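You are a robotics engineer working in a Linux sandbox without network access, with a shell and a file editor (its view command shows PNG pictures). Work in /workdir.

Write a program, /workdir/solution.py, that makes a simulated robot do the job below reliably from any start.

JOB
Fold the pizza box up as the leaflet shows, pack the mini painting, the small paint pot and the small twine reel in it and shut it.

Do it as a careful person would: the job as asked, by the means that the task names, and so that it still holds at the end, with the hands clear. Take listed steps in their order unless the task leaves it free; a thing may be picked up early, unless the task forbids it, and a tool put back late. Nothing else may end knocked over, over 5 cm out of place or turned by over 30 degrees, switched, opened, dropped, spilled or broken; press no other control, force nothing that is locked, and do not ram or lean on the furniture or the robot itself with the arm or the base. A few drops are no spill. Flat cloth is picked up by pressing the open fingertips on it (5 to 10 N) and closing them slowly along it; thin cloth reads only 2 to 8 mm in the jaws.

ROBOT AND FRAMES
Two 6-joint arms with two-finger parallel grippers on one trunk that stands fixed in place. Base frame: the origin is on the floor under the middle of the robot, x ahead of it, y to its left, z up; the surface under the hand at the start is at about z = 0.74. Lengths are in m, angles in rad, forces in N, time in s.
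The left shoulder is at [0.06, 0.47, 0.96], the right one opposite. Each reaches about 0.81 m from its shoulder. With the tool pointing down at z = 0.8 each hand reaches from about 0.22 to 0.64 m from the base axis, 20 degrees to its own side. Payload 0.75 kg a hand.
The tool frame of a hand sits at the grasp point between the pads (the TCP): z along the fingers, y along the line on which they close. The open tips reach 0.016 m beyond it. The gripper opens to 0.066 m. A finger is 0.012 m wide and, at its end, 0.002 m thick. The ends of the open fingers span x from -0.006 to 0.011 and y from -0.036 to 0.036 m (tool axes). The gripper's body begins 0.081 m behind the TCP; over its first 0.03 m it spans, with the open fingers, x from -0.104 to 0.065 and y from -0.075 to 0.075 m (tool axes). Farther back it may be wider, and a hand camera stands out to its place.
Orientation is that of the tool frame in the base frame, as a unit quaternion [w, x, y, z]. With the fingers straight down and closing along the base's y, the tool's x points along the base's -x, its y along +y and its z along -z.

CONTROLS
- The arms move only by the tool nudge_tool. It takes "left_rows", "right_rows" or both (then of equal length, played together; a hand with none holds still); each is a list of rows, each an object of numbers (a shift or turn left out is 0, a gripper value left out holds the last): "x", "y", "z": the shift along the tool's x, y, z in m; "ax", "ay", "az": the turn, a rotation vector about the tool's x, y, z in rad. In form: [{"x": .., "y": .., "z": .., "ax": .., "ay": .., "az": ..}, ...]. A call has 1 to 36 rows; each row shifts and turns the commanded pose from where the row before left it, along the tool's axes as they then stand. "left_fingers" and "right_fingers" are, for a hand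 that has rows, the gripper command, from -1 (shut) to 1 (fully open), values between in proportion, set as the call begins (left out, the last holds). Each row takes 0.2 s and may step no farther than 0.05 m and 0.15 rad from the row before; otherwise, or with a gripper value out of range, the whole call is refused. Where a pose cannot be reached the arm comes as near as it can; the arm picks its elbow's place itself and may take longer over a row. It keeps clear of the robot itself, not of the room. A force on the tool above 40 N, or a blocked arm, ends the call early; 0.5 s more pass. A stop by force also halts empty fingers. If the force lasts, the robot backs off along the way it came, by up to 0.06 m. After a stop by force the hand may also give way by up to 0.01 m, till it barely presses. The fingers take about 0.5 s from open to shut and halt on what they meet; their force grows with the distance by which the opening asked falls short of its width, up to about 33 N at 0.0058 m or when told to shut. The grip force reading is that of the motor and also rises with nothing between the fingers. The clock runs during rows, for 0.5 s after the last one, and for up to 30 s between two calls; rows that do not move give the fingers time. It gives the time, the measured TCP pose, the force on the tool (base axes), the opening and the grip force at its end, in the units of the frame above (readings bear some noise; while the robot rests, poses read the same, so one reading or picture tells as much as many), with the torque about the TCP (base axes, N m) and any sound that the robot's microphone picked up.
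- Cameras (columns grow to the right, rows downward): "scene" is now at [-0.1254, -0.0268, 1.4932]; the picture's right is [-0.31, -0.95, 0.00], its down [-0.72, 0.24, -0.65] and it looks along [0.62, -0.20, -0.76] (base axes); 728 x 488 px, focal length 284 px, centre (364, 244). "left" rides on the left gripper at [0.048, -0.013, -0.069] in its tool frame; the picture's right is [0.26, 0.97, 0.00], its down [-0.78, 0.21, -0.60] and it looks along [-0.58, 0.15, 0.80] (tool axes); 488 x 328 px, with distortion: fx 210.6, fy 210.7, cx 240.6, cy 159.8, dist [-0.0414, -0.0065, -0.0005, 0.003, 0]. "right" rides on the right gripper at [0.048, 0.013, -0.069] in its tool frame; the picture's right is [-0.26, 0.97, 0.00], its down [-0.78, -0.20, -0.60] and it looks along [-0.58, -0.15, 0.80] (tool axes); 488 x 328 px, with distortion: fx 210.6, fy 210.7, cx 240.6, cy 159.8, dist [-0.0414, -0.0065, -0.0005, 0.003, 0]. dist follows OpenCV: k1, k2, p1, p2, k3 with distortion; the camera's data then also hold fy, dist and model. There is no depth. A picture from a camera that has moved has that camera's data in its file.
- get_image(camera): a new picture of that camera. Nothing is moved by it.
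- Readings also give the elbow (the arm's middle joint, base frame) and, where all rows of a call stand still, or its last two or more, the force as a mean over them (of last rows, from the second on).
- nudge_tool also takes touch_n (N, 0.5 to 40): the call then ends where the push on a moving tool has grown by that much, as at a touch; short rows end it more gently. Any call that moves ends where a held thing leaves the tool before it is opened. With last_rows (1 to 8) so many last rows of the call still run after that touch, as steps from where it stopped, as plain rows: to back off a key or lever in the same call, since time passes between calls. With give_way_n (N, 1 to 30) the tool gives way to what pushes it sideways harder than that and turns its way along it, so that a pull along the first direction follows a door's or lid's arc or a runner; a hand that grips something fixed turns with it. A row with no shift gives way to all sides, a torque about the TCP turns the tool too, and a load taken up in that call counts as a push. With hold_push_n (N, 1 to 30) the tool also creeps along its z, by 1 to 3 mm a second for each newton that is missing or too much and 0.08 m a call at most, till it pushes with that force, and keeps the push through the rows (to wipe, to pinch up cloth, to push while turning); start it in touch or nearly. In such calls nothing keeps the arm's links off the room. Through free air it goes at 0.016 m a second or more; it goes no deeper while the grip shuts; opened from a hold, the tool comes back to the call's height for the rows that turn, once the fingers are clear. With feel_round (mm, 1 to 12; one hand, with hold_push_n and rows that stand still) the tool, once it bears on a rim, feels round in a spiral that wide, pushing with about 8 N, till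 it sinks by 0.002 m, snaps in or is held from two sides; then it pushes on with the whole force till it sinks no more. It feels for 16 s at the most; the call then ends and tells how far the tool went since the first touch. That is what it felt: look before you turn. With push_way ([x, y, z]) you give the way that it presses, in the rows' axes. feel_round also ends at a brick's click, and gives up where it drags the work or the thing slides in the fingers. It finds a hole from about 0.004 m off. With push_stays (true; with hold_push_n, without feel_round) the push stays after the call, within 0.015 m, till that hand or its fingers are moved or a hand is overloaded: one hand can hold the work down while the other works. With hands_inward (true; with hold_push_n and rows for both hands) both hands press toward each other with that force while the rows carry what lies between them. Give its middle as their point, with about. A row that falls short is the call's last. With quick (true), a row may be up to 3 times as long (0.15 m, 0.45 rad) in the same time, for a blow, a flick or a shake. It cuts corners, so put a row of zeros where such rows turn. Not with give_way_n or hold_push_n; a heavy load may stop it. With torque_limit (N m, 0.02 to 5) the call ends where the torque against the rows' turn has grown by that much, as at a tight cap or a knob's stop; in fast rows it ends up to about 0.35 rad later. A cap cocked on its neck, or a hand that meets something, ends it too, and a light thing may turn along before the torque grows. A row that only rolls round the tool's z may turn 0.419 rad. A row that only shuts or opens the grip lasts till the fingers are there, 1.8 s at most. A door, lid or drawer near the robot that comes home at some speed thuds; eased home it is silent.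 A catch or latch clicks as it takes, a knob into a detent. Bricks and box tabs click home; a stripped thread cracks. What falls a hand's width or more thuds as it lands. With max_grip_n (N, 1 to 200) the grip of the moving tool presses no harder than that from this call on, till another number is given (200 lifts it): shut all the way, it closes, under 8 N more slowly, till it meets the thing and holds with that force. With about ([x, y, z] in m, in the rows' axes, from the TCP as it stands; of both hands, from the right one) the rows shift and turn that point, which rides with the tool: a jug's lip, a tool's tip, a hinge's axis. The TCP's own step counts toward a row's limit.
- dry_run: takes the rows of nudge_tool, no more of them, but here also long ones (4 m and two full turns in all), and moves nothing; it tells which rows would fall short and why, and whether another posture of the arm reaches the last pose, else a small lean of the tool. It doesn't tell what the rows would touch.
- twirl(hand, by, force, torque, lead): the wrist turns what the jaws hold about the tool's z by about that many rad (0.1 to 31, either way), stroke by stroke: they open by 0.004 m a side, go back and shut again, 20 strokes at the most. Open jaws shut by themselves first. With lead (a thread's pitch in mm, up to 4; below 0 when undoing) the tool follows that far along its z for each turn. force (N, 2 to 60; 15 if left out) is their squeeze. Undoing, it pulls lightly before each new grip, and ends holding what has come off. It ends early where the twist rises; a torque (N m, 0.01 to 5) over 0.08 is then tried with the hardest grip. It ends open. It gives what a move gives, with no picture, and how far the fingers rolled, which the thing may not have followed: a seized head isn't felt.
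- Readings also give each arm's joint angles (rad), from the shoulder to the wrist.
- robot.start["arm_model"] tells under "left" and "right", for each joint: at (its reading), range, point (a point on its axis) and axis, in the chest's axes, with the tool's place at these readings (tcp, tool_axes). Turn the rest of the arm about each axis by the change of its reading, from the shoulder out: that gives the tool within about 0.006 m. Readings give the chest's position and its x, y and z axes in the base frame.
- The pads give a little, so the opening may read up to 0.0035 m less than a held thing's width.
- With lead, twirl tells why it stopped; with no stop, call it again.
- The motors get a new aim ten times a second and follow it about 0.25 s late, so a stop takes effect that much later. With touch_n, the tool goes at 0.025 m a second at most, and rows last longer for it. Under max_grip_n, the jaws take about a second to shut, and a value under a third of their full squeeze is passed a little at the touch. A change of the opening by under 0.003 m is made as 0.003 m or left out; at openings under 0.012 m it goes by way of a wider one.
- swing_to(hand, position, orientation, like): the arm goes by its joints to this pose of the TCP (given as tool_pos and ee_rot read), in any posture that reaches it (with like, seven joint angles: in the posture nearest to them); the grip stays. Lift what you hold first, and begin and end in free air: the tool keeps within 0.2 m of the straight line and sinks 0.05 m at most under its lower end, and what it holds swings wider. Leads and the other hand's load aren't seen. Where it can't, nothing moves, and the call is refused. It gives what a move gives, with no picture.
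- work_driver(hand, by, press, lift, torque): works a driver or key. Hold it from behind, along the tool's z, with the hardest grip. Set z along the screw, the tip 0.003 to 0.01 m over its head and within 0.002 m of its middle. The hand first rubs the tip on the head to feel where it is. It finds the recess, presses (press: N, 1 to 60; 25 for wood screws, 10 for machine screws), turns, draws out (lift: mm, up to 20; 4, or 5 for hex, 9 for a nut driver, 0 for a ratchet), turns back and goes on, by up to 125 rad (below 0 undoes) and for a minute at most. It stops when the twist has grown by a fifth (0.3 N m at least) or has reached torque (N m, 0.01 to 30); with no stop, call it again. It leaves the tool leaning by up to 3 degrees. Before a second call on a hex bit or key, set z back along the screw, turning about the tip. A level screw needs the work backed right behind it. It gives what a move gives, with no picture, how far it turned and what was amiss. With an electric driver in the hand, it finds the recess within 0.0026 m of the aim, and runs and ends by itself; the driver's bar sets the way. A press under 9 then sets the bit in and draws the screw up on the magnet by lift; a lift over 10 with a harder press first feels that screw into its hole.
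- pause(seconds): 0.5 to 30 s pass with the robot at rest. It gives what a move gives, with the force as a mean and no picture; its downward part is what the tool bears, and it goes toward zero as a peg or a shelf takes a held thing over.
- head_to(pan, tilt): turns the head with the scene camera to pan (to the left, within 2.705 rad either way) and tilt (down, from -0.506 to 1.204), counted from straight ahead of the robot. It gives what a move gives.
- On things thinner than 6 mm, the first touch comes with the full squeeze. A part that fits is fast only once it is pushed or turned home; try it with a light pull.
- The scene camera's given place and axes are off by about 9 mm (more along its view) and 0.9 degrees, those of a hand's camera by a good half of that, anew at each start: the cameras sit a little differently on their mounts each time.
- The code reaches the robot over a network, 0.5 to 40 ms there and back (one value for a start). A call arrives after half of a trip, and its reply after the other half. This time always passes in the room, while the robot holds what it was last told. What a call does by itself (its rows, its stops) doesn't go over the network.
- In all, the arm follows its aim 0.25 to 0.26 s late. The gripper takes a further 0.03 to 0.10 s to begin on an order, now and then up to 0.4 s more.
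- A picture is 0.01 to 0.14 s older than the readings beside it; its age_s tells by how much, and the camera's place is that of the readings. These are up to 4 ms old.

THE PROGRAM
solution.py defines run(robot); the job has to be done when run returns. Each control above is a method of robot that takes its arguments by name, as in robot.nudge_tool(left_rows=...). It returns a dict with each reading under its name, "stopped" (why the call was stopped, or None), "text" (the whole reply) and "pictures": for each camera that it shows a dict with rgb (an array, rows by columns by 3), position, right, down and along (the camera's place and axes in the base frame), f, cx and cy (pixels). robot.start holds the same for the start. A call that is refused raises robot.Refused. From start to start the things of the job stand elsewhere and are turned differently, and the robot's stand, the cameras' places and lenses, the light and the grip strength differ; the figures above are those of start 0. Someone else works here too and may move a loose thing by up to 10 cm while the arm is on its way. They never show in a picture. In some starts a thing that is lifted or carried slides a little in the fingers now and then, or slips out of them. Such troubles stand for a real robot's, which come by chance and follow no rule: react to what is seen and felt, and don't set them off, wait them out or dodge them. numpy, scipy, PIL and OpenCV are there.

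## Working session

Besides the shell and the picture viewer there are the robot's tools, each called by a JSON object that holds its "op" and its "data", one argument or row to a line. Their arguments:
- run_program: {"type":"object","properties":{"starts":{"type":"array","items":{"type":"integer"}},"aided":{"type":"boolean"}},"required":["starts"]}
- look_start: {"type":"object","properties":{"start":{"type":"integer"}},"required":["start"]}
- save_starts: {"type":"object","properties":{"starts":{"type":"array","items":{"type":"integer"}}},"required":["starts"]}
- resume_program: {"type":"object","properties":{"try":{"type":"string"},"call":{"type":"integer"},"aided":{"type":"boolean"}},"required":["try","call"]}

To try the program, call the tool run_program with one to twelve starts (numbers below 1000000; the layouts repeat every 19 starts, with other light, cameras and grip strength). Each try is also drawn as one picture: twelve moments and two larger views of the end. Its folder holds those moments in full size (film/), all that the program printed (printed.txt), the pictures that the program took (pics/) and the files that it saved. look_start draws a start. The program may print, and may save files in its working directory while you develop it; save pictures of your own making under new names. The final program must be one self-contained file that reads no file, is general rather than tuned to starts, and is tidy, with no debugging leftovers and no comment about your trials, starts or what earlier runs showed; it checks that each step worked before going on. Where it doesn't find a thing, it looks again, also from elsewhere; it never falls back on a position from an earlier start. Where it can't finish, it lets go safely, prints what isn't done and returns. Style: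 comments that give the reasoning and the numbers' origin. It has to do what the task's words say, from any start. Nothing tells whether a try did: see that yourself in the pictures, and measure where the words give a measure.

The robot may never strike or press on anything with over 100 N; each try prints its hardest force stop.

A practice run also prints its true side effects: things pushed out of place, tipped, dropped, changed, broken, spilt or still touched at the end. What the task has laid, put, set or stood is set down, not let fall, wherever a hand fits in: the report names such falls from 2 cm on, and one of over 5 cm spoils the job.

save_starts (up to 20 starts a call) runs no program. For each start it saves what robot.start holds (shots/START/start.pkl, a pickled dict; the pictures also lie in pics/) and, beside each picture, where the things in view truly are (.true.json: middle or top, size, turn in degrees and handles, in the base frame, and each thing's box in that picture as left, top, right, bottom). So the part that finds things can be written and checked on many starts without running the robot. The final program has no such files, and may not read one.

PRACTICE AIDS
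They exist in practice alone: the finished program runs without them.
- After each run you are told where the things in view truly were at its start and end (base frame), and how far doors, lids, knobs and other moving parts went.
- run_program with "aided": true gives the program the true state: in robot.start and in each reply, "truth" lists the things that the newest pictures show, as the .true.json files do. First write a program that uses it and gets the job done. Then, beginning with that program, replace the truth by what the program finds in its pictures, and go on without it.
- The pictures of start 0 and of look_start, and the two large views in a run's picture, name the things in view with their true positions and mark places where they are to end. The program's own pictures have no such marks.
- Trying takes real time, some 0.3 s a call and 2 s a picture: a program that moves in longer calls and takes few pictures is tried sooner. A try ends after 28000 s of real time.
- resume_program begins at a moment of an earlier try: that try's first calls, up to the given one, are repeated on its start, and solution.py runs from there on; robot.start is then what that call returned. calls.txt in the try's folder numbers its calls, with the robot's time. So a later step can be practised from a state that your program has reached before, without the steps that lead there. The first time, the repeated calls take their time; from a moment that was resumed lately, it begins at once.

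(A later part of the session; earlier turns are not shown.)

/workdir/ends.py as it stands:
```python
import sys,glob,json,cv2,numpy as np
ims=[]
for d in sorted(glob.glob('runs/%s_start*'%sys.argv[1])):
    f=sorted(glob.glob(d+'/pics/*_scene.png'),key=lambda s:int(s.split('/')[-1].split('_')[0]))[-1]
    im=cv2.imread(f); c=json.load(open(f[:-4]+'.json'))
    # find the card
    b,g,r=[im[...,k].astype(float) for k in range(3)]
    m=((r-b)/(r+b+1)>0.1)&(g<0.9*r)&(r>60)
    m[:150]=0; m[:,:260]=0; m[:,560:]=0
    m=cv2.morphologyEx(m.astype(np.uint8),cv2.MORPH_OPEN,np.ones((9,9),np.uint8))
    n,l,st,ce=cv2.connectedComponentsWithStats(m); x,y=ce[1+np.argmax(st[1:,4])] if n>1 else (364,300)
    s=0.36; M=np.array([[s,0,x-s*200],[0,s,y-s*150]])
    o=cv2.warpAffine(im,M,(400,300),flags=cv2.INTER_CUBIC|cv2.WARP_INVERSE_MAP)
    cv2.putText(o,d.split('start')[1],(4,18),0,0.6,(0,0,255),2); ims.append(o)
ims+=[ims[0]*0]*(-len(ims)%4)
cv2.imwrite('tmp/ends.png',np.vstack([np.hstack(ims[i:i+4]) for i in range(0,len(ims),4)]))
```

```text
truly, parts that move: pizza box inner wall turns from 90 (shut) to 0 (open) degrees: 0 at the start, -0.1 to 109.6 on the way, 96.4 at the end; pizza box wall top turns from 90 (shut) to 0 (open) degrees: -0 at the start, -0.2 to 96.9 on the way, 82.7 at the end; pizza box right front ear turns from 90 (shut) to 0 (open) degrees: -0 at the start, -23.3 to 165.3 on the way, 89.6 at the end; pizza box front wall turns from 90 (shut) to 0 (open) degrees: -0 at the start, -0.2 to 90.7 on the way, 89.4 at the end; pizza box right side turns from 90 (shut) to 0 (open) degrees: 0 at the start, 0 to 144.8 on the way, 89.6 at the end; pizza box left front ear turns from 90 (shut) to 0 (open) degrees: -0 at the start, -30.1 to 165.6 on the way, 89.6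 at the end; pizza box right back ear turns from 90 (shut) to 0 (open) degrees: 0 at the start, -23.3 to 172 on the way, 89.6 at the end; pizza box back wall turns from 90 (shut) to 0 (open) degrees: -0 at the start, -0.3 to 90.6 on the way, 87.6 at the end
Done after 89 s: finding the blank
Done after 205 s: the far side wall
Done after 365 s: the near side wall
Done after 408 s: the near back ear
Done after 472 s: the far back ear
Done after 533 s: the far front ear
Done after 597 s: the near front ear
Done after 657 s: the front wall
Done after 722 s: the inner wall
Done after 838 s: the far wing
Done after 980 s: the near wing
Done after 1068 s: the flap
Done after 1160 s: the back wall
Done after 1274 s: the packing
Done after 1361 s: shutting the lid
The box is folded, packed and shut.

start 1343: the program ran to its end; ended at 1369 s after 990 calls; force stops 6, the hardest at 40 N; side effects: none; picture: runs/172_start1343/film.png
truly, at the start (base frame, m): pizza box middle [0.385, -0.135, 0.741], turned 176.0 degrees; mini painting middle [0.361, 0.185, 0.752], turned 99.0 degrees; pizza box inside top [0.385, -0.137, 0.743], turned 176.0 degrees; small paint pot middle [0.45, 0.2, 0.754], turned 99.0 degrees; small twine reel middle [0.527, 0.213, 0.754], turned 99.0 degrees; pizza box right side middle [0.27, -0.127, 0.741], turned to 0.0 degrees (shut 90.0, open 0.0); pizza box front wall middle [0.393, -0.014, 0.741], turned to -0.0 degrees (shut 90.0, open 0.0); pizza box right front ear middle [0.278, -0.005, 0.741], turned to -0.0 degrees (shut 90.0, open 0.0); pizza box wall top middle [0.395, 0.013, 0.741], turned to -0.0 degrees (shut 90.0, open 0.0); pizza box inner wall middle [0.397, 0.04, 0.741], turned to 0.0 degrees (shut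 90.0, open 0.0); pizza box back wall middle [0.377, -0.255, 0.741], turned to -0.0 degrees (shut 90.0, open 0.0); pizza box left side middle [0.501, -0.143, 0.741], turned to 0.0 degrees (shut 90.0, open 0.0); pizza box right back ear middle [0.262, -0.247, 0.741], turned to 0.0 degrees (shut 90.0, open 0.0); pizza box left front ear middle [0.509, -0.02, 0.741], turned to -0.0 degrees (shut 90.0, open 0.0); kit tray middle [0.44, 0.198, 0.745], turned 99.0 degrees; pizza box left back ear middle [0.493, -0.262, 0.741], turned to 0.0 degrees (shut 90.0, open 0.0)
truly, at the end (base frame, m): pizza box middle [0.346, -0.128, 0.741], turned 168.0 degrees; mini painting middle [0.307, -0.155, 0.751], turned 169.0 degrees; pizza box inside top [0.346, -0.13, 0.743], turned 168.0 degrees; small paint pot middle [0.379, -0.157, 0.753], turned 30.0 degrees; small twine reel middle [0.361, -0.088, 0.753], turned -1.0 degrees; yellow t-shirt middle [0.515, 0.455, 0.762], its own corners (two of the hem, then the upper outer ends) [[0.566, 0.478, 0.743], [0.511, 0.449, 0.742], [0.483, 0.517, 0.741], [0.559, 0.34, 0.741]], the middle of its top edge [0.47, 0.42, 0.742], 22% lying open; pizza box back wall middle [0.326, -0.224, 0.766], turned to 87.8 degrees (shut 90.0, open 0.0); pizza box left back ear middle [0.39, -0.233, 0.766], turned to 90.0 degrees (shut 90.0, open 0.0); pizza box right back ear middle [0.264, -0.206, 0.766], turned to 90.0 degrees (shut 90.0, open 0.0); kit tray middle [0.44, 0.2, 0.745], turned 99.0 degrees
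truly, parts that move: pizza box right side turns from 90 (shut) to 0 (open) degrees: 0 at the start, 0 to 145.3 on the way, 89.6 at the end; pizza box front wall turns from 90 (shut) to 0 (open) degrees: -0 at the start, -0.1 to 90.8 on the way, 89.4 at the end; pizza box right front ear turns from 90 (shut) to 0 (open) degrees: -0 at the start, -24.4 to 166.7 on the way, 89.6 at the end; pizza box wall top turns from 90 (shut) to 0 (open) degrees: -0 at the start, -0.2 to 97 on the way, 82.9 at the end; pizza box inner wall turns from 90 (shut) to 0 (open) degrees: 0 at the start, 0 to 109 on the way, 96.2 at the end; pizza box back wall turns from 90 (shut) to 0 (open) degrees: -0 at the start, -0.2 to 90.7 on the way, 87.8 at the end; pizza box left side turns from 90 (shut) to 0 (open) degrees: 0 at the start, 0 to 149.4 on the way, 89.6 at the end; pizza box right back ear turns from 90 (shut) to 0 (open) degrees: 0 at the start, -24.4 to 172 on the way, 90 at the end
Done after 86 s: finding the blank
Done after 201 s: the far side wall
Done after 395 s: the near side wall
Done after 454 s: the near back ear
Done after 490 s: the far back ear
Done after 549 s: the far front ear
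Done after 607 s: the near front ear
Done after 636 s: the front wall
Done after 707 s: the inner wall
Done after 844 s: the far wing
Done after 980 s: the near wing
Done after 1067 s: the flap
Done after 1160 s: the back wall
Done after 1282 s: the packing
Done after 1369 s: shutting the lid
The box is folded, packed and shut.

start 1344: the program ran to its end; ended at 1362 s after 944 calls; force stops 5, the hardest at 48 N; side effects: none; picture: runs/172_start1344/film.png
truly, at the start (base frame, m): pizza box middle [0.323, -0.203, 0.741], turned -179.0 degrees; mini painting middle [0.564, 0.121, 0.752], turned -72.0 degrees; pizza box inside top [0.323, -0.205, 0.743], turned -179.0 degrees; small paint pot middle [0.478, 0.093, 0.754], turned -72.0 degrees; small twine reel middle [0.404, 0.069, 0.754], turned -72.0 degrees; box leaflet middle [0.635, -0.231, 0.873], turned -93.0 degrees; pizza box left back ear middle [0.441, -0.321, 0.741], turned to 0.0 degrees (shut 90.0, open 0.0); pizza box left side middle [0.439, -0.201, 0.741], turned to 0.0 degrees (shut 90.0, open 0.0); pizza box back wall middle [0.326, -0.324, 0.741], turned to -0.0 degrees (shut 90.0, open 0.0); pizza box left lid wing middle [0.434, -0.44, 0.741], turned to 0.0 degrees (shut 90.0, open 0.0); pizza box lid middle [0.328, -0.439, 0.741], turned to 0.0 degrees (shut 90.0, open 0.0); pizza box inner wall middle [0.32, -0.028, 0.741], turned to 0.0 degrees (shut 90.0, open 0.0); pizza box wall top middle [0.32, -0.055, 0.741], turned to -0.0 degrees (shut 90.0, open 0.0); pizza box left front ear middle [0.436, -0.078, 0.741], turned to -0.0 degrees (shut 90.0, open 0.0); pizza box front wall middle [0.321, -0.082, 0.741], turned to -0.0 degrees (shut 90.0, open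 0.0); pizza box right front ear middle [0.205, -0.083, 0.741], turned to -0.0 degrees (shut 90.0, open 0.0)
truly, at the end (base frame, m): pizza box middle [0.302, -0.101, 0.741], turned 175.0 degrees; mini painting middle [0.266, -0.132, 0.751], turned 174.0 degrees; pizza box inside top [0.302, -0.103, 0.743], turned 175.0 degrees; small paint pot middle [0.333, -0.132, 0.753], turned -1.0 degrees; small twine reel middle [0.313, -0.056, 0.753], turned -91.0 degrees; yellow t-shirt middle [0.515, 0.355, 0.762], its own corners (two of the hem, then the upper outer ends) [[0.566, 0.378, 0.743], [0.511, 0.349, 0.742], [0.483, 0.417, 0.741], [0.559, 0.24, 0.741]], the middle of its top edge [0.47, 0.32, 0.742], 22% lying open; pizza box back wall middle [0.293, -0.199, 0.766], turned to 87.5 degrees (shut 90.0, open 0.0); pizza box left back ear middle [0.357, -0.201, 0.765], turned to 89.4 degrees (shut 90.0, open 0.0)
truly, parts that move: pizza box left back ear turns from 90 (shut) to 0 (open) degrees: 0 at the start, -57.1 to 172 on the way, 89.4 at the end; pizza box left side turns from 90 (shut) to 0 (open) degrees: 0 at the start, 0 to 156.2 on the way, 90.3 at the end; pizza box back wall turns from 90 (shut) to 0 (open) degrees: -0 at the start, -0.6 to 90.6 on the way, 87.5 at the end; pizza box left lid wing turns from 90 (shut) to 0 (open) degrees: 0 at the start, 0 to 165.9 on the way, 93.7 at the end; pizza box lid turns from 90 (shut) to 0 (open) degrees: 0 at the start, -1.5 to 94.6 on the way, 94.5 at the end; pizza box inner wall turns from 90 (shut) to 0 (open) degrees: 0 at the start, 0 to 109.5 on the way, 97.9 at the end; pizza box wall top turns from 90 (shut) to 0 (open) degrees: -0 at the start, -0.2 to 97.5 on the way, 81.2 at the end; pizza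 box left front ear turns from 90 (shut) to 0 (open) degrees: -0 at the start, -56.5 to 168.7 on the way, 89.6 at the end
Done after 79 s: finding the blank
Done after 197 s: the far side wall
Done after 360 s: the near side wall
Done after 403 s: the near back ear
Done after 469 s: the far back ear
Done after 508 s: the far front ear
Done after 567 s: the near front ear
Done after 618 s: the front wall
Done after 684 s: the inner wall
Done after 850 s: the far wing
Done after 1011 s: the near wing
Done after 1096 s: the flap
Done after 1182 s: the back wall
Done after 1298 s: the packing
Done after 1362 s: shutting the lid
The box is folded, packed and shut.

start 1345: the program ran to its end; ended at 1413 s after 1014 calls; force stops 9, the hardest at 42 N; side effects: none; picture: runs/172_start1345/film.png
truly, at the start (base frame, m): pizza box middle [0.298, -0.081, 0.741], turned -169.0 degrees; mini painting middle [0.3, 0.265, 0.752], turned 91.0 degrees; pizza box inside top [0.299, -0.083, 0.743], turned -169.0 degrees; small paint pot middle [0.39, 0.267, 0.754], turned 91.0 degrees; small twine reel middle [0.468, 0.269, 0.754], turned 91.0 degrees; pizza box left side middle [0.412, -0.06, 0.741], turned to 0.0 degrees (shut 90.0, open 0.0); pizza box front wall middle [0.276, 0.037, 0.741], turned to -0.0 degrees (shut 90.0, open 0.0); pizza box left front ear middle [0.389, 0.061, 0.741], turned to -0.0 degrees (shut 90.0, open 0.0); pizza box wall top middle [0.271, 0.064, 0.741], turned to -0.0 degrees (shut 90.0, open 0.0); pizza box inner wall middle [0.265, 0.091, 0.741], turned to 0.0 degrees (shut 90.0, open 0.0); box leaflet middle [0.583, -0.112, 0.873], turned -89.0 degrees; yellow t-shirt middle [0.465, 0.505, 0.762], its own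 corners (two of the hem, then the upper outer ends) [[0.516, 0.528, 0.743], [0.461, 0.499, 0.742], [0.433, 0.567, 0.741], [0.509, 0.39, 0.741]], the middle of its top edge [0.42, 0.47, 0.742], 22% lying open; pizza box left back ear middle [0.435, -0.178, 0.741], turned to 0.0 degrees (shut 90.0, open 0.0); pizza box back wall middle [0.321, -0.2, 0.741], turned to -0.0 degrees (shut 90.0, open 0.0); pizza box right side middle [0.185, -0.103, 0.741], turned to 0.0 degrees (shut 90.0, open 0.0); kit tray middle [0.38, 0.267, 0.745], turned 91.0 degrees
truly, at the end (base frame, m): pizza box middle [0.327, -0.046, 0.741], turned 171.0 degrees; mini painting middle [0.288, -0.072, 0.751], turned 170.0 degrees; pizza box inside top [0.327, -0.047, 0.743], turned 171.0 degrees; small paint pot middle [0.362, -0.077, 0.753], turned 8.0 degrees; small twine reel middle [0.343, -0.002, 0.753], turned -23.0 degrees; yellow t-shirt middle [0.465, 0.505, 0.762], its own corners (two of the hem, then the upper outer ends) [[0.516, 0.528, 0.743], [0.461, 0.499, 0.742], [0.433, 0.567, 0.741], [0.509, 0.39, 0.741]], the middle of its top edge [0.42, 0.47, 0.742], 22% lying open; kit tray middle [0.38, 0.267, 0.745], turned 91.0 degrees
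truly, parts that move: pizza box left side turns from 90 (shut) to 0 (open) degrees: 0 at the start, 0 to 149.8 on the way, 89.6 at the end; pizza box front wall turns from 90 (shut) to 0 (open) degrees: -0 at the start, -0.2 to 90.7 on the way, 89.5 at the end; pizza box left front ear turns from 90 (shut) to 0 (open) degrees: -0 at the start, -33.1 to 166.5 on the way, 89.6 at the end; pizza box wall top turns from 90 (shut) to 0 (open) degrees: -0 at the start, -0.2 to 97.3 on the way, 80.9 at the end; pizza box inner wall turns from 90 (shut) to 0 (open) degrees: 0 at the start, 0 to 109 on the way, 98.1 at the end; pizza box left back ear turns from 90 (shut) to 0 (open) degrees: 0 at the start, -33.7 to 172 on the way, 89.5 at the end; pizza box back wall turns from 90 (shut) to 0 (open) degrees: -0 at the start, -0.6 to 90.6 on the way, 88.4 at the end; pizza box right side turns from 90 (shut) to 0 (open) degrees: 0 at the start, 0 to 146.3 on the way, 89.5 at the end
Done after 95 s: finding the blank
Done after 230 s: the far side wall
Done after 430 s: the near side wall
Done after 484 s: the near back ear
Done after 549 s: the far back ear
Done after 609 s: the far front ear
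Done after 667 s: the near front ear
Done after 715 s: the front wall
Done after 781 s: the inner wall
Done after 897 s: the far wing
Done after 1072 s: the near wing
Done after 1139 s: the flap
Done after 1231 s: the back wall
Done after 1350 s: the packing
Done after 1413 s: shutting the lid
The box is folded, packed and shut.

start 1346: the program ran to its end; ended at 1293 s after 906 calls; force stops 2, the hardest at 40 N; side effects: none; picture: runs/172_start1346/film.png
truly, at the start (base frame, m): pizza box middle [0.347, -0.064, 0.741], turned -171.0 degrees; mini painting middle [0.573, 0.232, 0.752], turned -118.0 degrees; pizza box inside top [0.348, -0.065, 0.743], turned -171.0 degrees; small paint pot middle [0.494, 0.275, 0.754], turned -118.0 degrees; small twine reel middle [0.425, 0.312, 0.754], turned -118.0 degrees; pizza box left side middle [0.462, -0.046, 0.741], turned to 0.0 degrees (shut 90.0, open 0.0); pizza box right side middle [0.233, -0.081, 0.741], turned to 0.0 degrees (shut 90.0, open 0.0); kit tray middle [0.503, 0.27, 0.745], turned -118.0 degrees; pizza box back wall middle [0.365, -0.183, 0.741], turned to -0.0 degrees (shut 90.0, open 0.0); pizza box front wall middle [0.329, 0.056, 0.741], turned to -0.0 degrees (shut 90.0, open 0.0); pizza box wall top middle [0.325, 0.083, 0.741], turned to -0.0 degrees (shut 90.0, open 0.0); pizza box left back ear middle [0.479, -0.165, 0.741], turned to 0.0 degrees (shut 90.0, open 0.0); pizza box right back ear middle [0.251, -0.2, 0.741], turned to 0.0 degrees (shut 90.0, open 0.0); pizza box left front ear middle [0.443, 0.075, 0.741], turned to -0.0 degrees (shut 90.0, open 0.0); pizza box right front ear middle [0.215, 0.04, 0.741], turned to -0.0 degrees (shut 90.0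, open 0.0); yellow t-shirt middle [0.515, 0.505, 0.762], its own corners (two of the hem, then the upper outer ends) [[0.565, 0.529, 0.743], [0.511, 0.5, 0.742], [0.482, 0.567, 0.741], [0.559, 0.39, 0.741]], the middle of its top edge [0.469, 0.47, 0.742], 22% lying open
truly, at the end (base frame, m): pizza box middle [0.334, -0.039, 0.741], turned 173.0 degrees; mini painting middle [0.3, -0.067, 0.751], turned 173.0 degrees; pizza box inside top [0.334, -0.041, 0.743], turned 173.0 degrees; small paint pot middle [0.364, -0.068, 0.753], turned 130.0 degrees; small twine reel middle [0.349, 0.008, 0.753], turned -6.0 degrees; yellow t-shirt middle [0.515, 0.505, 0.762], its own corners (two of the hem, then the upper outer ends) [[0.565, 0.529, 0.743], [0.511, 0.5, 0.742], [0.482, 0.567, 0.741], [0.559, 0.39, 0.741]], the middle of its top edge [0.469, 0.47, 0.742], 22% lying open; kit tray middle [0.502, 0.27, 0.745], turned -118.0 degrees
truly, parts that move: pizza box left side turns from 90 (shut) to 0 (open) degrees: 0 at the start, 0 to 149.7 on the way, 89.6 at the end; pizza box right side turns from 90 (shut) to 0 (open) degrees: 0 at the start, 0 to 145.5 on the way, 89.6 at the end; pizza box back wall turns from 90 (shut) to 0 (open) degrees: -0 at the start, -0.5 to 90.7 on the way, 87.7 at the end; pizza box front wall turns from 90 (shut) to 0 (open) degrees: -0 at the start, -0.3 to 90.7 on the way, 89.4 at the end; pizza box wall top turns from 90 (shut) to 0 (open) degrees: -0 at the start, -0.2 to 97.1 on the way, 82.7 at the end; pizza box left back ear turns from 90 (shut) to 0 (open) degrees: 0 at the start, -33.7 to 172 on the way, 89.8 at the end; pizza box right back ear turns from 90 (shut) to 0 (open) degrees: 0 at the start, -24.6 to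 172 on the way, 89.9 at the end; pizza box left front ear turns from 90 (shut) to 0 (open) degrees: -0 at the start, -33.2 to 164.5 on the way, 89.6 at the end
Done after 100 s: finding the blank
Done after 277 s: the far side wall
Done after 430 s: the near side wall
Done after 489 s: the near back ear
Done after 524 s: the far back ear
Done after 582 s: the far front ear
Done after 639 s: the near front ear
Done after 668 s: the front wall
Done after 733 s: the inner wall
Done after 851 s: the far wing
Done after 968 s: the near wing
Done after 1020 s: the flap
Done after 1119 s: the back wall
Done after 1229 s: the packing
Done after 1293 s: shutting the lid
The box is folded, packed and shut.

start 1347: the program ran to its end; ended at 1284 s after 923 calls; force stops 7, the hardest at 47 N; side effects: none; picture: runs/172_start1347/film.png
truly, at the start (base frame, m): pizza box middle [0.311, -0.056, 0.741], turned 167.0 degrees; mini painting middle [0.482, 0.256, 0.752], turned -97.0 degrees; pizza box inside top [0.311, -0.058, 0.743], turned 167.0 degrees; small paint pot middle [0.393, 0.267, 0.754], turned -97.0 degrees; small twine reel middle [0.315, 0.277, 0.754], turned -97.0 degrees; kit tray middle [0.403, 0.266, 0.745], turned -97.0 degrees; yellow t-shirt middle [0.515, 0.505, 0.762], its own corners (two of the hem, then the upper outer ends) [[0.566, 0.528, 0.743], [0.511, 0.499, 0.742], [0.483, 0.567, 0.741], [0.559, 0.39, 0.741]], the middle of its top edge [0.47, 0.47, 0.742], 22% lying open; pizza box right side middle [0.198, -0.031, 0.741], turned to 0.0 degrees (shut 90.0, open 0.0); pizza box front wall middle [0.338, 0.061, 0.741], turned to -0.0 degrees (shut 90.0, open 0.0); pizza box wall top middle [0.344, 0.088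, 0.741], turned to -0.0 degrees (shut 90.0, open 0.0); pizza box right front ear middle [0.225, 0.088, 0.741], turned to -0.0 degrees (shut 90.0, open 0.0); pizza box inner wall middle [0.349, 0.114, 0.741], turned to 0.0 degrees (shut 90.0, open 0.0); pizza box left side middle [0.424, -0.082, 0.741], turned to 0.0 degrees (shut 90.0, open 0.0); pizza box back wall middle [0.284, -0.174, 0.741], turned to -0.0 degrees (shut 90.0, open 0.0); pizza box left front ear middle [0.451, 0.038, 0.741], turned to -0.0 degrees (shut 90.0, open 0.0); pizza box right back ear middle [0.172, -0.148, 0.741], turned to 0.0 degrees (shut 90.0, open 0.0)
truly, at the end (base frame, m): pizza box middle [0.332, -0.039, 0.741], turned 170.0 degrees; mini painting middle [0.294, -0.069, 0.751], turned 169.0 degrees; pizza box inside top [0.332, -0.041, 0.743], turned 170.0 degrees; small paint pot middle [0.362, -0.072, 0.753], turned 14.0 degrees; small twine reel middle [0.347, 0.001, 0.753], turned 14.0 degrees; yellow t-shirt middle [0.515, 0.505, 0.762], its own corners (two of the hem, then the upper outer ends) [[0.566, 0.528, 0.743], [0.511, 0.499, 0.742], [0.483, 0.567, 0.741], [0.559, 0.39, 0.741]], the middle of its top edge [0.47, 0.47, 0.742], 22% lying open; kit tray middle [0.403, 0.266, 0.745], turned -97.0 degrees
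truly, parts that move: pizza box right side turns from 90 (shut) to 0 (open) degrees: 0 at the start, 0 to 147.5 on the way, 89.6 at the end; pizza box front wall turns from 90 (shut) to 0 (open) degrees: -0 at the start, -0.9 to 90.6 on the way, 89.5 at the end; pizza box wall top turns from 90 (shut) to 0 (open) degrees: -0 at the start, -0.2 to 97.5 on the way, 82.3 at the end; pizza box right front ear turns from 90 (shut) to 0 (open) degrees: -0 at the start, -32 to 166.6 on the way, 89.6 at the end; pizza box inner wall turns from 90 (shut) to 0 (open) degrees: 0 at the start, -0.1 to 110.5 on the way, 96.7 at the end; pizza box left side turns from 90 (shut) to 0 (open) degrees: 0 at the start, 0 to 150.3 on the way, 89.6 at the end; pizza box back wall turns from 90 (shut) to 0 (open) degrees: -0 at the start, -0.4 to 90.6 on the way, 87.8 at the end; pizza box left front ear turns from 90 (shut) to 0 (open) degrees: -0 at the start, -34.5 to 165.9 on the way, 89.6 at the end
Done after 93 s: finding the blank
Done after 236 s: the far side wall
Done after 408 s: the near side wall
Done after 466 s: the near back ear
Done after 501 s: the far back ear
Done after 559 s: the far front ear
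Done after 624 s: the near front ear
Done after 652 s: the front wall
Done after 717 s: the inner wall
Done after 830 s: the far wing
Done after 943 s: the near wing
Done after 1014 s: the flap
Done after 1114 s: the back wall
Done after 1222 s: the packing
Done after 1284 s: shutting the lid
The box is folded, packed and shut.

start 1348: the program ran to its end; ended at 1445 s after 985 calls; force stops 5, the hardest at 40 N; side effects: none; picture: runs/172_start1348/film.png
truly, at the start (base frame, m): pizza box middle [0.5, -0.242, 0.741], turned 178.0 degrees; mini painting middle [0.53, 0.095, 0.752], turned -110.0 degrees; pizza box inside top [0.5, -0.244, 0.743], turned 178.0 degrees; small paint pot middle [0.445, 0.125, 0.754], turned -110.0 degrees; small twine reel middle [0.372, 0.152, 0.754], turned -110.0 degrees; pizza box right front ear middle [0.39, -0.115, 0.741], turned to -0.0 degrees (shut 90.0, open 0.0); pizza box right side middle [0.384, -0.237, 0.741], turned to 0.0 degrees (shut 90.0, open 0.0); kit tray middle [0.454, 0.122, 0.745], turned -110.0 degrees; pizza box front wall middle [0.505, -0.121, 0.741], turned to -0.0 degrees (shut 90.0, open 0.0); pizza box wall top middle [0.506, -0.094, 0.741], turned to -0.0 degrees (shut 90.0, open 0.0); pizza box inner wall middle [0.507, -0.067, 0.741], turned to 0.0 degrees (shut 90.0, open 0.0); pizza box right back ear middle [0.38, -0.357, 0.741], turned to 0.0 degrees (shut 90.0, open 0.0); pizza box back wall middle [0.495, -0.363, 0.741], turned to -0.0 degrees (shut 90.0, open 0.0); pizza box left front ear middle [0.62, -0.124, 0.741], turned to -0.0 degrees (shut 90.0, open 0.0); pizza box left side middle [0.615, -0.247, 0.741], turned to 0.0 degrees (shut 90.0, open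 0.0); pizza box right lid wing middle [0.384, -0.477, 0.741], turned to 0.0 degrees (shut 90.0, open 0.0)
truly, at the end (base frame, m): pizza box middle [0.346, -0.154, 0.741], turned -179.0 degrees; pizza box inside top [0.346, -0.156, 0.743], turned -179.0 degrees; pizza box right back ear middle [0.282, -0.249, 0.766], turned to 89.9 degrees (shut 90.0, open 0.0); pizza box back wall middle [0.347, -0.252, 0.766], turned to 87.7 degrees (shut 90.0, open 0.0)
truly, parts that move: pizza box right front ear turns from 90 (shut) to 0 (open) degrees: -0 at the start, -22.9 to 164.1 on the way, 89.6 at the end; pizza box right side turns from 90 (shut) to 0 (open) degrees: 0 at the start, 0 to 144.8 on the way, 89.6 at the end; pizza box front wall turns from 90 (shut) to 0 (open) degrees: -0 at the start, -0.7 to 92 on the way, 89.4 at the end; pizza box wall top turns from 90 (shut) to 0 (open) degrees: -0 at the start, -0.2 to 97.1 on the way, 82.7 at the end; pizza box inner wall turns from 90 (shut) to 0 (open) degrees: 0 at the start, 0 to 109.6 on the way, 96.4 at the end; pizza box right back ear turns from 90 (shut) to 0 (open) degrees: 0 at the start, -22.9 to 172 on the way, 89.9 at the end; pizza box back wall turns from 90 (shut) to 0 (open) degrees: -0 at the start, -0.5 to 90.6 on the way, 87.7 at the end; pizza box left front ear turns from 90 (shut) to 0 (open) degrees: -0 at the start, -28.4 to 165.2 on the way, 89.6 at the end
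Done after 74 s: finding the blank
Done after 212 s: the far side wall
Done after 374 s: the near side wall
Done after 434 s: the near back ear
Done after 498 s: the far back ear
Done after 558 s: the far front ear
Done after 617 s: the near front ear
Done after 644 s: the front wall
Done after 714 s: the inner wall
Done after 831 s: the far wing
Done after 963 s: the near wing
Done after 1044 s: the flap
Done after 1135 s: the back wall
Done after 1254 s: the packing
Done after 1446 s: shutting the lid
The box is folded, packed and shut.

start 1520: the program ran to its end; ended at 1451 s after 1047 calls; force stops 5, the hardest at 40 N; side effects: none; picture: runs/172_start1520/film.png
truly, at the start (base frame, m): pizza box middle [0.372, -0.217, 0.741], turned -175.0 degrees; mini painting middle [0.451, 0.087, 0.752], turned -99.0 degrees; pizza box inside top [0.372, -0.219, 0.743], turned -175.0 degrees; small paint pot middle [0.362, 0.102, 0.754], turned -99.0 degrees; small twine reel middle [0.285, 0.115, 0.754], turned -99.0 degrees; kit tray middle [0.372, 0.1, 0.745], turned -99.0 degrees; pizza box inner wall middle [0.356, -0.043, 0.741], turned to 0.0 degrees (shut 90.0, open 0.0); pizza box back wall middle [0.384, -0.338, 0.741], turned to -0.0 degrees (shut 90.0, open 0.0); pizza box wall top middle [0.359, -0.07, 0.741], turned to -0.0 degrees (shut 90.0, open 0.0); pizza box left side middle [0.487, -0.207, 0.741], turned to 0.0 degrees (shut 90.0, open 0.0); pizza box left back ear middle [0.498, -0.326, 0.741], turned to 0.0 degrees (shut 90.0, open 0.0); pizza box right side middle [0.257, -0.228, 0.741], turned to 0.0 degrees (shut 90.0, open 0.0); pizza box right back ear middle [0.269, -0.348, 0.741], turned to 0.0 degrees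 (shut 90.0, open 0.0); pizza box front wall middle [0.361, -0.097, 0.741], turned to -0.0 degrees (shut 90.0, open 0.0); box leaflet middle [0.646, -0.192, 0.873], turned -96.0 degrees; pizza box lid middle [0.394, -0.453, 0.741], turned to 0.0 degrees (shut 90.0, open 0.0)
truly, at the end (base frame, m): pizza box middle [0.305, -0.19, 0.741], turned 173.0 degrees; mini painting middle [0.268, -0.217, 0.751], turned 174.0 degrees; pizza box inside top [0.304, -0.192, 0.743], turned 173.0 degrees; small paint pot middle [0.334, -0.218, 0.753], turned 14.0 degrees; small twine reel middle [0.316, -0.145, 0.753], turned 90.0 degrees; pizza box back wall middle [0.293, -0.287, 0.766], turned to 87.5 degrees (shut 90.0, open 0.0); pizza box left back ear middle [0.358, -0.29, 0.766], turned to 89.5 degrees (shut 90.0, open 0.0); pizza box right back ear middle [0.229, -0.275, 0.766], turned to 89.5 degrees (shut 90.0, open 0.0); yellow t-shirt middle [0.515, 0.355, 0.762], its own corners (two of the hem, then the upper outer ends) [[0.566, 0.378, 0.743], [0.511, 0.349, 0.742], [0.483, 0.417, 0.741], [0.559, 0.24, 0.741]], the middle of its top edge [0.47, 0.32, 0.742], 22% lying open; pizza box lid middle [0.304, -0.197, 0.786], turned to 94.5 degrees (shut 90.0, open 0.0); pizza box left lid wing middle [0.39, -0.205, 0.767], turned to 90.6 degrees (shut 90.0, open 0.0)
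truly, parts that move: pizza box inner wall turns from 90 (shut) to 0 (open) degrees: 0 at the start, -0.1 to 109.6 on the way, 97.1 at the end; pizza box back wall turns from 90 (shut) to 0 (open) degrees: -0 at the start, -0.5 to 90.6 on the way, 87.5 at the end; pizza box wall top turns from 90 (shut) to 0 (open) degrees: -0 at the start, -0.2 to 97.5 on the way, 81.9 at the end; pizza box left side turns from 90 (shut) to 0 (open) degrees: 0 at the start, 0 to 147.6 on the way, 89.6 at the end; pizza box left back ear turns from 90 (shut) to 0 (open) degrees: 0 at the start, -26.5 to 172 on the way, 89.5 at the end; pizza box right side turns from 90 (shut) to 0 (open) degrees: 0 at the start, 0 to 145.2 on the way, 89.6 at the end; pizza box right back ear turns from 90 (shut) to 0 (open) degrees: 0 at the start, -24.6 to 172 on the way, 89.5 at the end; pizza box front wall turns from 90 (shut) to 0 (open) degrees: -0 at the start, -0.1 to 91.8 on the way, 89.5 at the end
Done after 85 s: finding the blank
Done after 184 s: the far side wall
Done after 371 s: the near side wall
Done after 426 s: the near back ear
Done after 491 s: the far back ear
Done after 529 s: the far front ear
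Done after 587 s: the near front ear
Done after 640 s: the front wall
Done after 712 s: the inner wall
Done after 828 s: the far wing
Done after 1052 s: the near wing
Done after 1133 s: the flap
Done after 1217 s: the back wall
Done after 1353 s: the packing
Done after 1451 s: shutting the lid
The box is folded, packed and shut.

start 1521: the program ran to its end; ended at 1290 s after 921 calls; force stops 3, the hardest at 43 N; side effects: none; picture: runs/172_start1521/film.png
truly, at the start (base frame, m): pizza box middle [0.348, -0.054, 0.741], turned 145.0 degrees; mini painting middle [0.514, 0.237, 0.752], turned -102.0 degrees; pizza box inside top [0.347, -0.056, 0.743], turned 145.0 degrees; small paint pot middle [0.426, 0.255, 0.754], turned -102.0 degrees; small twine reel middle [0.35, 0.271, 0.754], turned -102.0 degrees; kit tray middle [0.436, 0.253, 0.745], turned -102.0 degrees; pizza box right side middle [0.254, 0.013, 0.741], turned to 0.0 degrees (shut 90.0, open 0.0); pizza box front wall middle [0.418, 0.044, 0.741], turned to -0.0 degrees (shut 90.0, open 0.0); pizza box back wall middle [0.279, -0.153, 0.741], turned to -0.0 degrees (shut 90.0, open 0.0); pizza box left side middle [0.443, -0.121, 0.741], turned to 0.0 degrees (shut 90.0, open 0.0); yellow t-shirt middle [0.515, 0.505, 0.762], its own corners (two of the hem, then the upper outer ends) [[0.566, 0.528, 0.743], [0.511, 0.499, 0.742], [0.483, 0.567, 0.741], [0.559, 0.39, 0.741]], the middle of its top edge [0.47, 0.47, 0.742], 22% lying open; pizza box wall top middle [0.434, 0.067, 0.741], turned to -0.0 degrees (shut 90.0, open 0.0); pizza box right front ear middle [0.325, 0.112, 0.741], turned to -0.0 degrees (shut 90.0, open 0.0); pizza box left back ear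 middle [0.373, -0.219, 0.741], turned to 0.0 degrees (shut 90.0, open 0.0); pizza box left front ear middle [0.513, -0.021, 0.741], turned to -0.0 degrees (shut 90.0, open 0.0); pizza box inner wall middle [0.45, 0.089, 0.741], turned to 0.0 degrees (shut 90.0, open 0.0)
truly, at the end (base frame, m): pizza box middle [0.331, -0.063, 0.741], turned 170.0 degrees; mini painting middle [0.297, -0.092, 0.751], turned 168.0 degrees; pizza box inside top [0.331, -0.065, 0.743], turned 170.0 degrees; small paint pot middle [0.362, -0.097, 0.753], turned 24.0 degrees; small twine reel middle [0.349, -0.018, 0.753], turned -21.0 degrees; yellow t-shirt middle [0.515, 0.505, 0.762], its own corners (two of the hem, then the upper outer ends) [[0.566, 0.528, 0.743], [0.511, 0.499, 0.742], [0.483, 0.567, 0.741], [0.559, 0.39, 0.741]], the middle of its top edge [0.47, 0.47, 0.742], 22% lying open; kit tray middle [0.436, 0.253, 0.745], turned -102.0 degrees
truly, parts that move: pizza box right side turns from 90 (shut) to 0 (open) degrees: 0 at the start, 0 to 161.6 on the way, 91.2 at the end; pizza box front wall turns from 90 (shut) to 0 (open) degrees: -0 at the start, -1.6 to 91.3 on the way, 89.5 at the end; pizza box back wall turns from 90 (shut) to 0 (open) degrees: -0 at the start, -0.4 to 90.7 on the way, 87.8 at the end; pizza box left side turns from 90 (shut) to 0 (open) degrees: 0 at the start, 0 to 151.1 on the way, 89.6 at the end; pizza box wall top turns from 90 (shut) to 0 (open) degrees: -0 at the start, -0.2 to 97.3 on the way, 80.8 at the end; pizza box right front ear turns from 90 (shut) to 0 (open) degrees: -0 at the start, -74.5 to 167.9 on the way, 89.6 at the end; pizza box left back ear turns from 90 (shut) to 0 (open) degrees: 0 at the start,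 -39.2 to 172 on the way, 90 at the end; pizza box left front ear turns from 90 (shut) to 0 (open) degrees: -0 at the start, -38.7 to 164.1 on the way, 89.6 at the end
Done after 96 s: finding the blank
Done after 190 s: the far side wall
Done after 336 s: the near side wall
Done after 426 s: the near back ear
Done after 461 s: the far back ear
Done after 522 s: the far front ear
Done after 586 s: the near front ear
Done after 615 s: the front wall
Done after 677 s: the inner wall
Done after 791 s: the far wing
Done after 934 s: the near wing
Done after 1018 s: the flap
Done after 1119 s: the back wall
Done after 1228 s: the packing
Done after 1290 s: shutting the lid
The box is folded, packed and shut.

start 1522: the program ran to its end; ended at 1285 s after 911 calls; force stops 3, the hardest at 40 N; side effects: none; picture: runs/172_start1522/film.png
truly, at the start (base frame, m): pizza box middle [0.33, -0.053, 0.741], turned 157.0 degrees; mini painting middle [0.394, 0.238, 0.752], turned 107.0 degrees; pizza box inside top [0.33, -0.054, 0.743], turned 157.0 degrees; small paint pot middle [0.48, 0.264, 0.754], turned 107.0 degrees; small twine reel middle [0.555, 0.286, 0.754], turned 107.0 degrees; pizza box right side middle [0.223, -0.008, 0.741], turned to 0.0 degrees (shut 90.0, open 0.0); pizza box back wall middle [0.284, -0.164, 0.741], turned to -0.0 degrees (shut 90.0, open 0.0); pizza box right back ear middle [0.178, -0.12, 0.741], turned to 0.0 degrees (shut 90.0, open 0.0); pizza box front wall middle [0.376, 0.059, 0.741], turned to -0.0 degrees (shut 90.0, open 0.0); pizza box right front ear middle [0.27, 0.105, 0.741], turned to -0.0 degrees (shut 90.0, open 0.0); pizza box left side middle [0.437, -0.097, 0.741], turned to 0.0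 degrees (shut 90.0, open 0.0); yellow t-shirt middle [0.515, 0.505, 0.762], its own corners (two of the hem, then the upper outer ends) [[0.565, 0.529, 0.743], [0.511, 0.5, 0.742], [0.482, 0.567, 0.741], [0.559, 0.39, 0.741]], the middle of its top edge [0.469, 0.47, 0.742], 22% lying open; pizza box wall top middle [0.387, 0.084, 0.741], turned to -0.0 degrees (shut 90.0, open 0.0); kit tray middle [0.471, 0.261, 0.745], turned 107.0 degrees; pizza box left back ear middle [0.391, -0.208, 0.741], turned to 0.0 degrees (shut 90.0, open 0.0); pizza box inner wall middle [0.397, 0.109, 0.741], turned to 0.0 degrees (shut 90.0, open 0.0)
truly, at the end (base frame, m): pizza box middle [0.351, -0.087, 0.741], turned 179.0 degrees; mini painting middle [0.322, -0.121, 0.751], turned 178.0 degrees; pizza box inside top [0.351, -0.088, 0.743], turned 179.0 degrees; small paint pot middle [0.392, -0.114, 0.753], turned 46.0 degrees; small twine reel middle [0.36, -0.047, 0.753], turned 2.0 degrees; yellow t-shirt middle [0.515, 0.505, 0.762], its own corners (two of the hem, then the upper outer ends) [[0.565, 0.529, 0.743], [0.511, 0.5, 0.742], [0.482, 0.567, 0.741], [0.559, 0.39, 0.741]], the middle of its top edge [0.469, 0.47, 0.742], 22% lying open; kit tray middle [0.471, 0.261, 0.745], turned 107.0 degrees
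truly, parts that move: pizza box right side turns from 90 (shut) to 0 (open) degrees: 0 at the start, 0 to 144.5 on the way, 89.5 at the end; pizza box back wall turns from 90 (shut) to 0 (open) degrees: -0 at the start, -0.5 to 90.6 on the way, 88.2 at the end; pizza box right back ear turns from 90 (shut) to 0 (open) degrees: 0 at the start, -21.3 to 172 on the way, 90.6 at the end; pizza box front wall turns from 90 (shut) to 0 (open) degrees: -0 at the start, -0.4 to 91.1 on the way, 89.5 at the end; pizza box right front ear turns from 90 (shut) to 0 (open) degrees: -0 at the start, -21.3 to 168.4 on the way, 89.6 at the end; pizza box left side turns from 90 (shut) to 0 (open) degrees: 0 at the start, 0 to 149.7 on the way, 89.5 at the end; pizza box wall top turns from 90 (shut) to 0 (open) degrees: -0 at the start, -0.2 to 97.3 on the way, 81.9 at the end; pizza box left back ear turns from 90 (shut) to 0 (open) degrees: 0 at the start, -32.7 to 172 on the way, 90.6 at the end
Done after 99 s: finding the blank
Done after 192 s: the far side wall
Done after 360 s: the near side wall
Done after 416 s: the near back ear
Done after 452 s: the far back ear
Done after 512 s: the far front ear
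Done after 570 s: the near front ear
Done after 598 s: the front wall
Done after 664 s: the inner wall
Done after 802 s: the far wing
Done after 918 s: the near wing
Done after 985 s: the flap
Done after 1078 s: the back wall
Done after 1198 s: the packing
Done after 1285 s: shutting the lid
The box is folded, packed and shut.
```

```bash
cd /workdir && sed -i 's/m\[:110\]=0; m\[:,:150\]=0; m\[:,600:\]=0/m[:150]=0; m[:,:260]=0; m[:,560:]=0/' ends.py && python3 ends.py 172
```

```text
(no output)
```

View /workdir/tmp/ends.png

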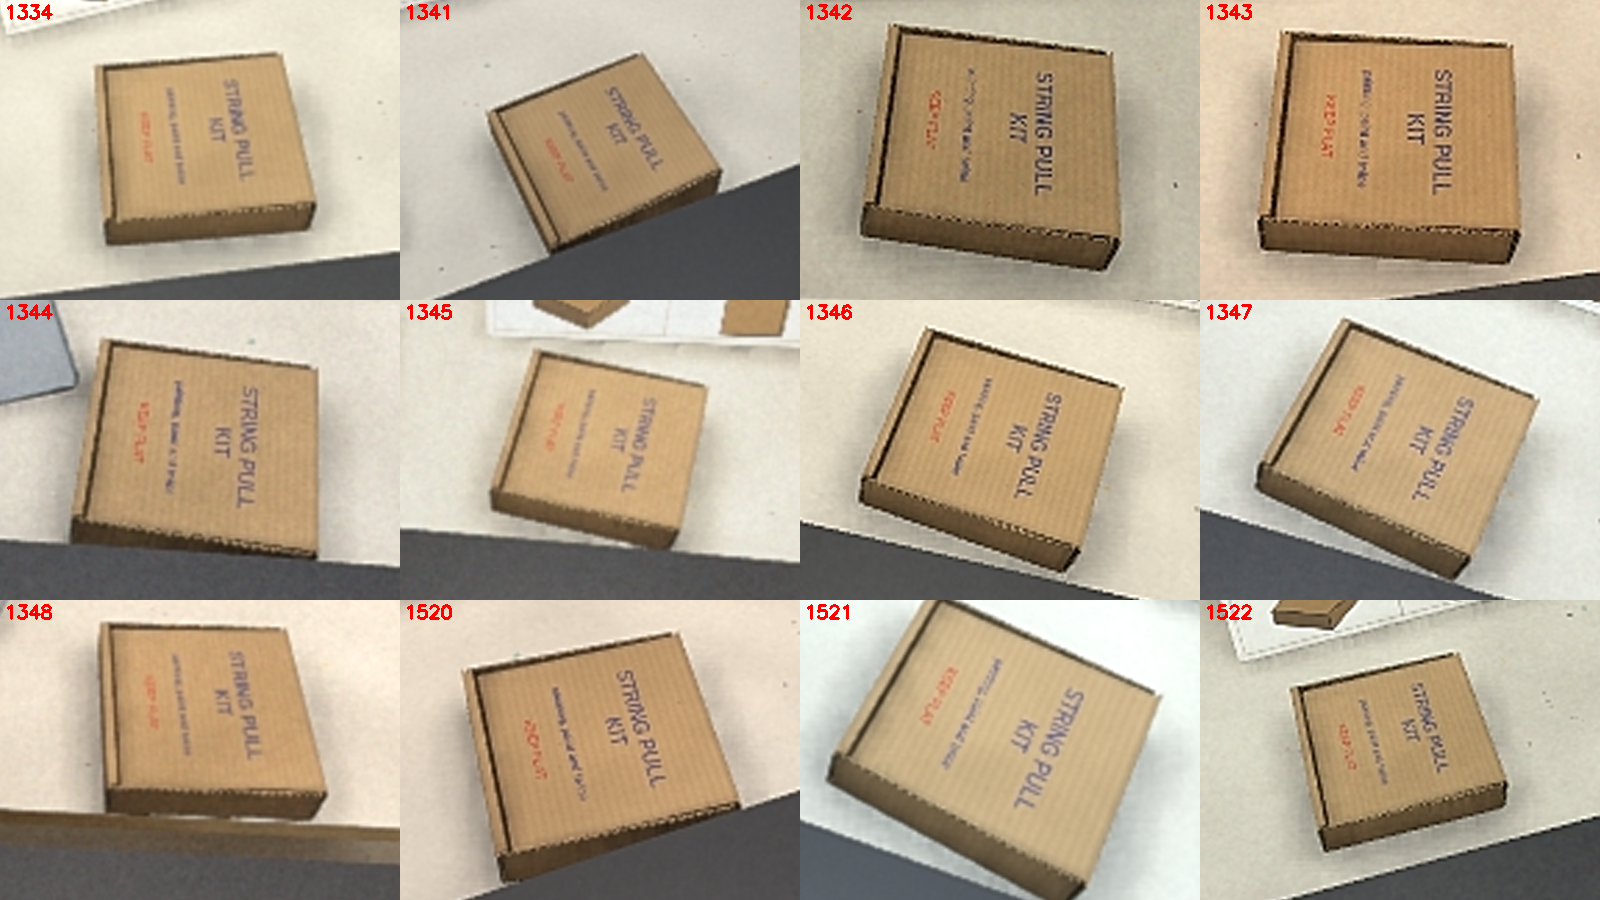

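View /workdir/runs/172_start1348/film.png

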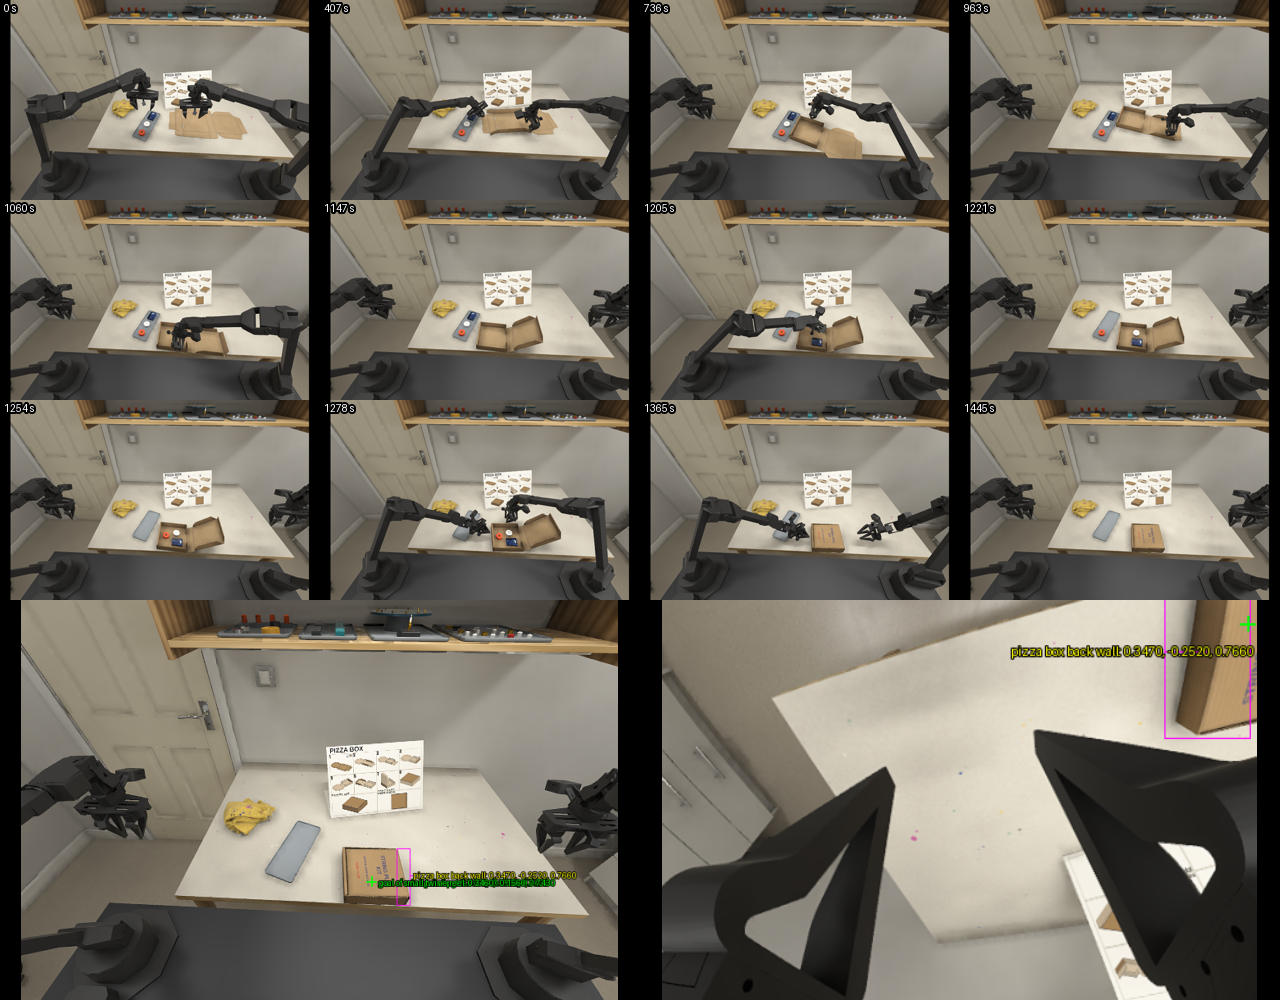

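```bash
cd /workdir && cat > tmp/z.py <<'E'
import cv2,glob,numpy as np
F=sorted(glob.glob('runs/172_start1348/pics/*_scene.png'),key=lambda s:int(s.split('/')[-1].split('_')[0]))[-16:]
o=[]
for f in F:
    im=cv2.resize(cv2.imread(f)[190:350,300:540],None,fx=1.6,fy=1.6,interpolation=cv2.INTER_CUBIC); cv2.putText(im,f.split('/')[-1][:4],(4,18),0,0.6,(0,0,255),2); o.append(im)
cv2.imwrite('tmp/z.png',np.vstack([np.hstack(o[i:i+4]) for i in range(0,16,4)]))
E
python3 tmp/z.py; awk '$2>1250' runs/172_start1348/calls.txt | awk '{printf "%s %s %s | ", $1,$2,substr($4,1,3)}'
```

```text
892 1253.8 nud | 893 1253.8 get | 894 1254.0 get | 895 1254.2 get | 896 1254.2 get | 897 1260.7 nud | 898 1260.7 get | 899 1260.8 get | 900 1263.8 nud | 901 1265.5 nud | 902 1266.4 nud | 903 1269.2 nud | 904 1270.5 nud | 905 1272.0 nud | 906 1272.0 get | 907 1278.5 nud | 908 1278.5 get | 909 1278.5 get | 910 1279.7 nud | 911 1280.4 swi | 912 1288.5 nud | 913 1289.2 nud | 914 1289.2 get | 915 1289.2 get | 916 1292.3 nud | 917 1294.6 nud | 918 1297.1 nud | 919 1301.2 nud | 920 1302.8 nud | 921 1304.7 nud | 922 1312.0 nud | 923 1312.0 get | 924 1314.5 nud | 925 1317.7 nud | 926 1318.6 nud | 927 1319.9 nud | 928 1320.8 nud | 929 1321.9 nud | 930 1323.1 nud | 931 1324.7 nud | 932 1325.8 nud | 933 1326.7 nud | 934 1328.7 nud | 935 1329.8 nud | 936 1332.1 nud | 937 1333.2 nud | 938 1334.5 nud | 939 1335.9 nud | 940 1336.6 swi | 941 1342.0 nud | 942 1342.7 swi | 943 1346.5 nud | 944 1346.5 get | 945 1358.9 nud | 946 1358.9 get | 947 1358.9 get | 948 1361.7 nud | 949 1365.0 nud | 950 1365.0 get | 951 1365.1 get | 952 1371.8 nud | 953 1375.2 nud | 954 1375.2 get | 955 1379.8 nud | 956 1387.6 nud | 957 1395.3 nud | 958 1396.6 nud | 959 1397.9 nud | 960 1400.4 nud | 961 1402.2 nud | 962 1404.0 nud | 963 1411.4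 nud | 964 1411.5 get | 965 1413.8 nud | 966 1417.0 nud | 967 1417.9 nud | 968 1419.2 nud | 969 1420.1 nud | 970 1421.2 nud | 971 1422.4 nud | 972 1423.5 nud | 973 1424.6 nud | 974 1425.5 nud | 975 1427.5 nud | 976 1428.6 nud | 977 1430.9 nud | 978 1432.0 nud | 979 1433.3 nud | 980 1434.7 nud | 981 1435.4 swi | 982 1440.8 nud | 983 1441.5 swi | 984 1445.5 nud | 985 1445.5 get | 
```

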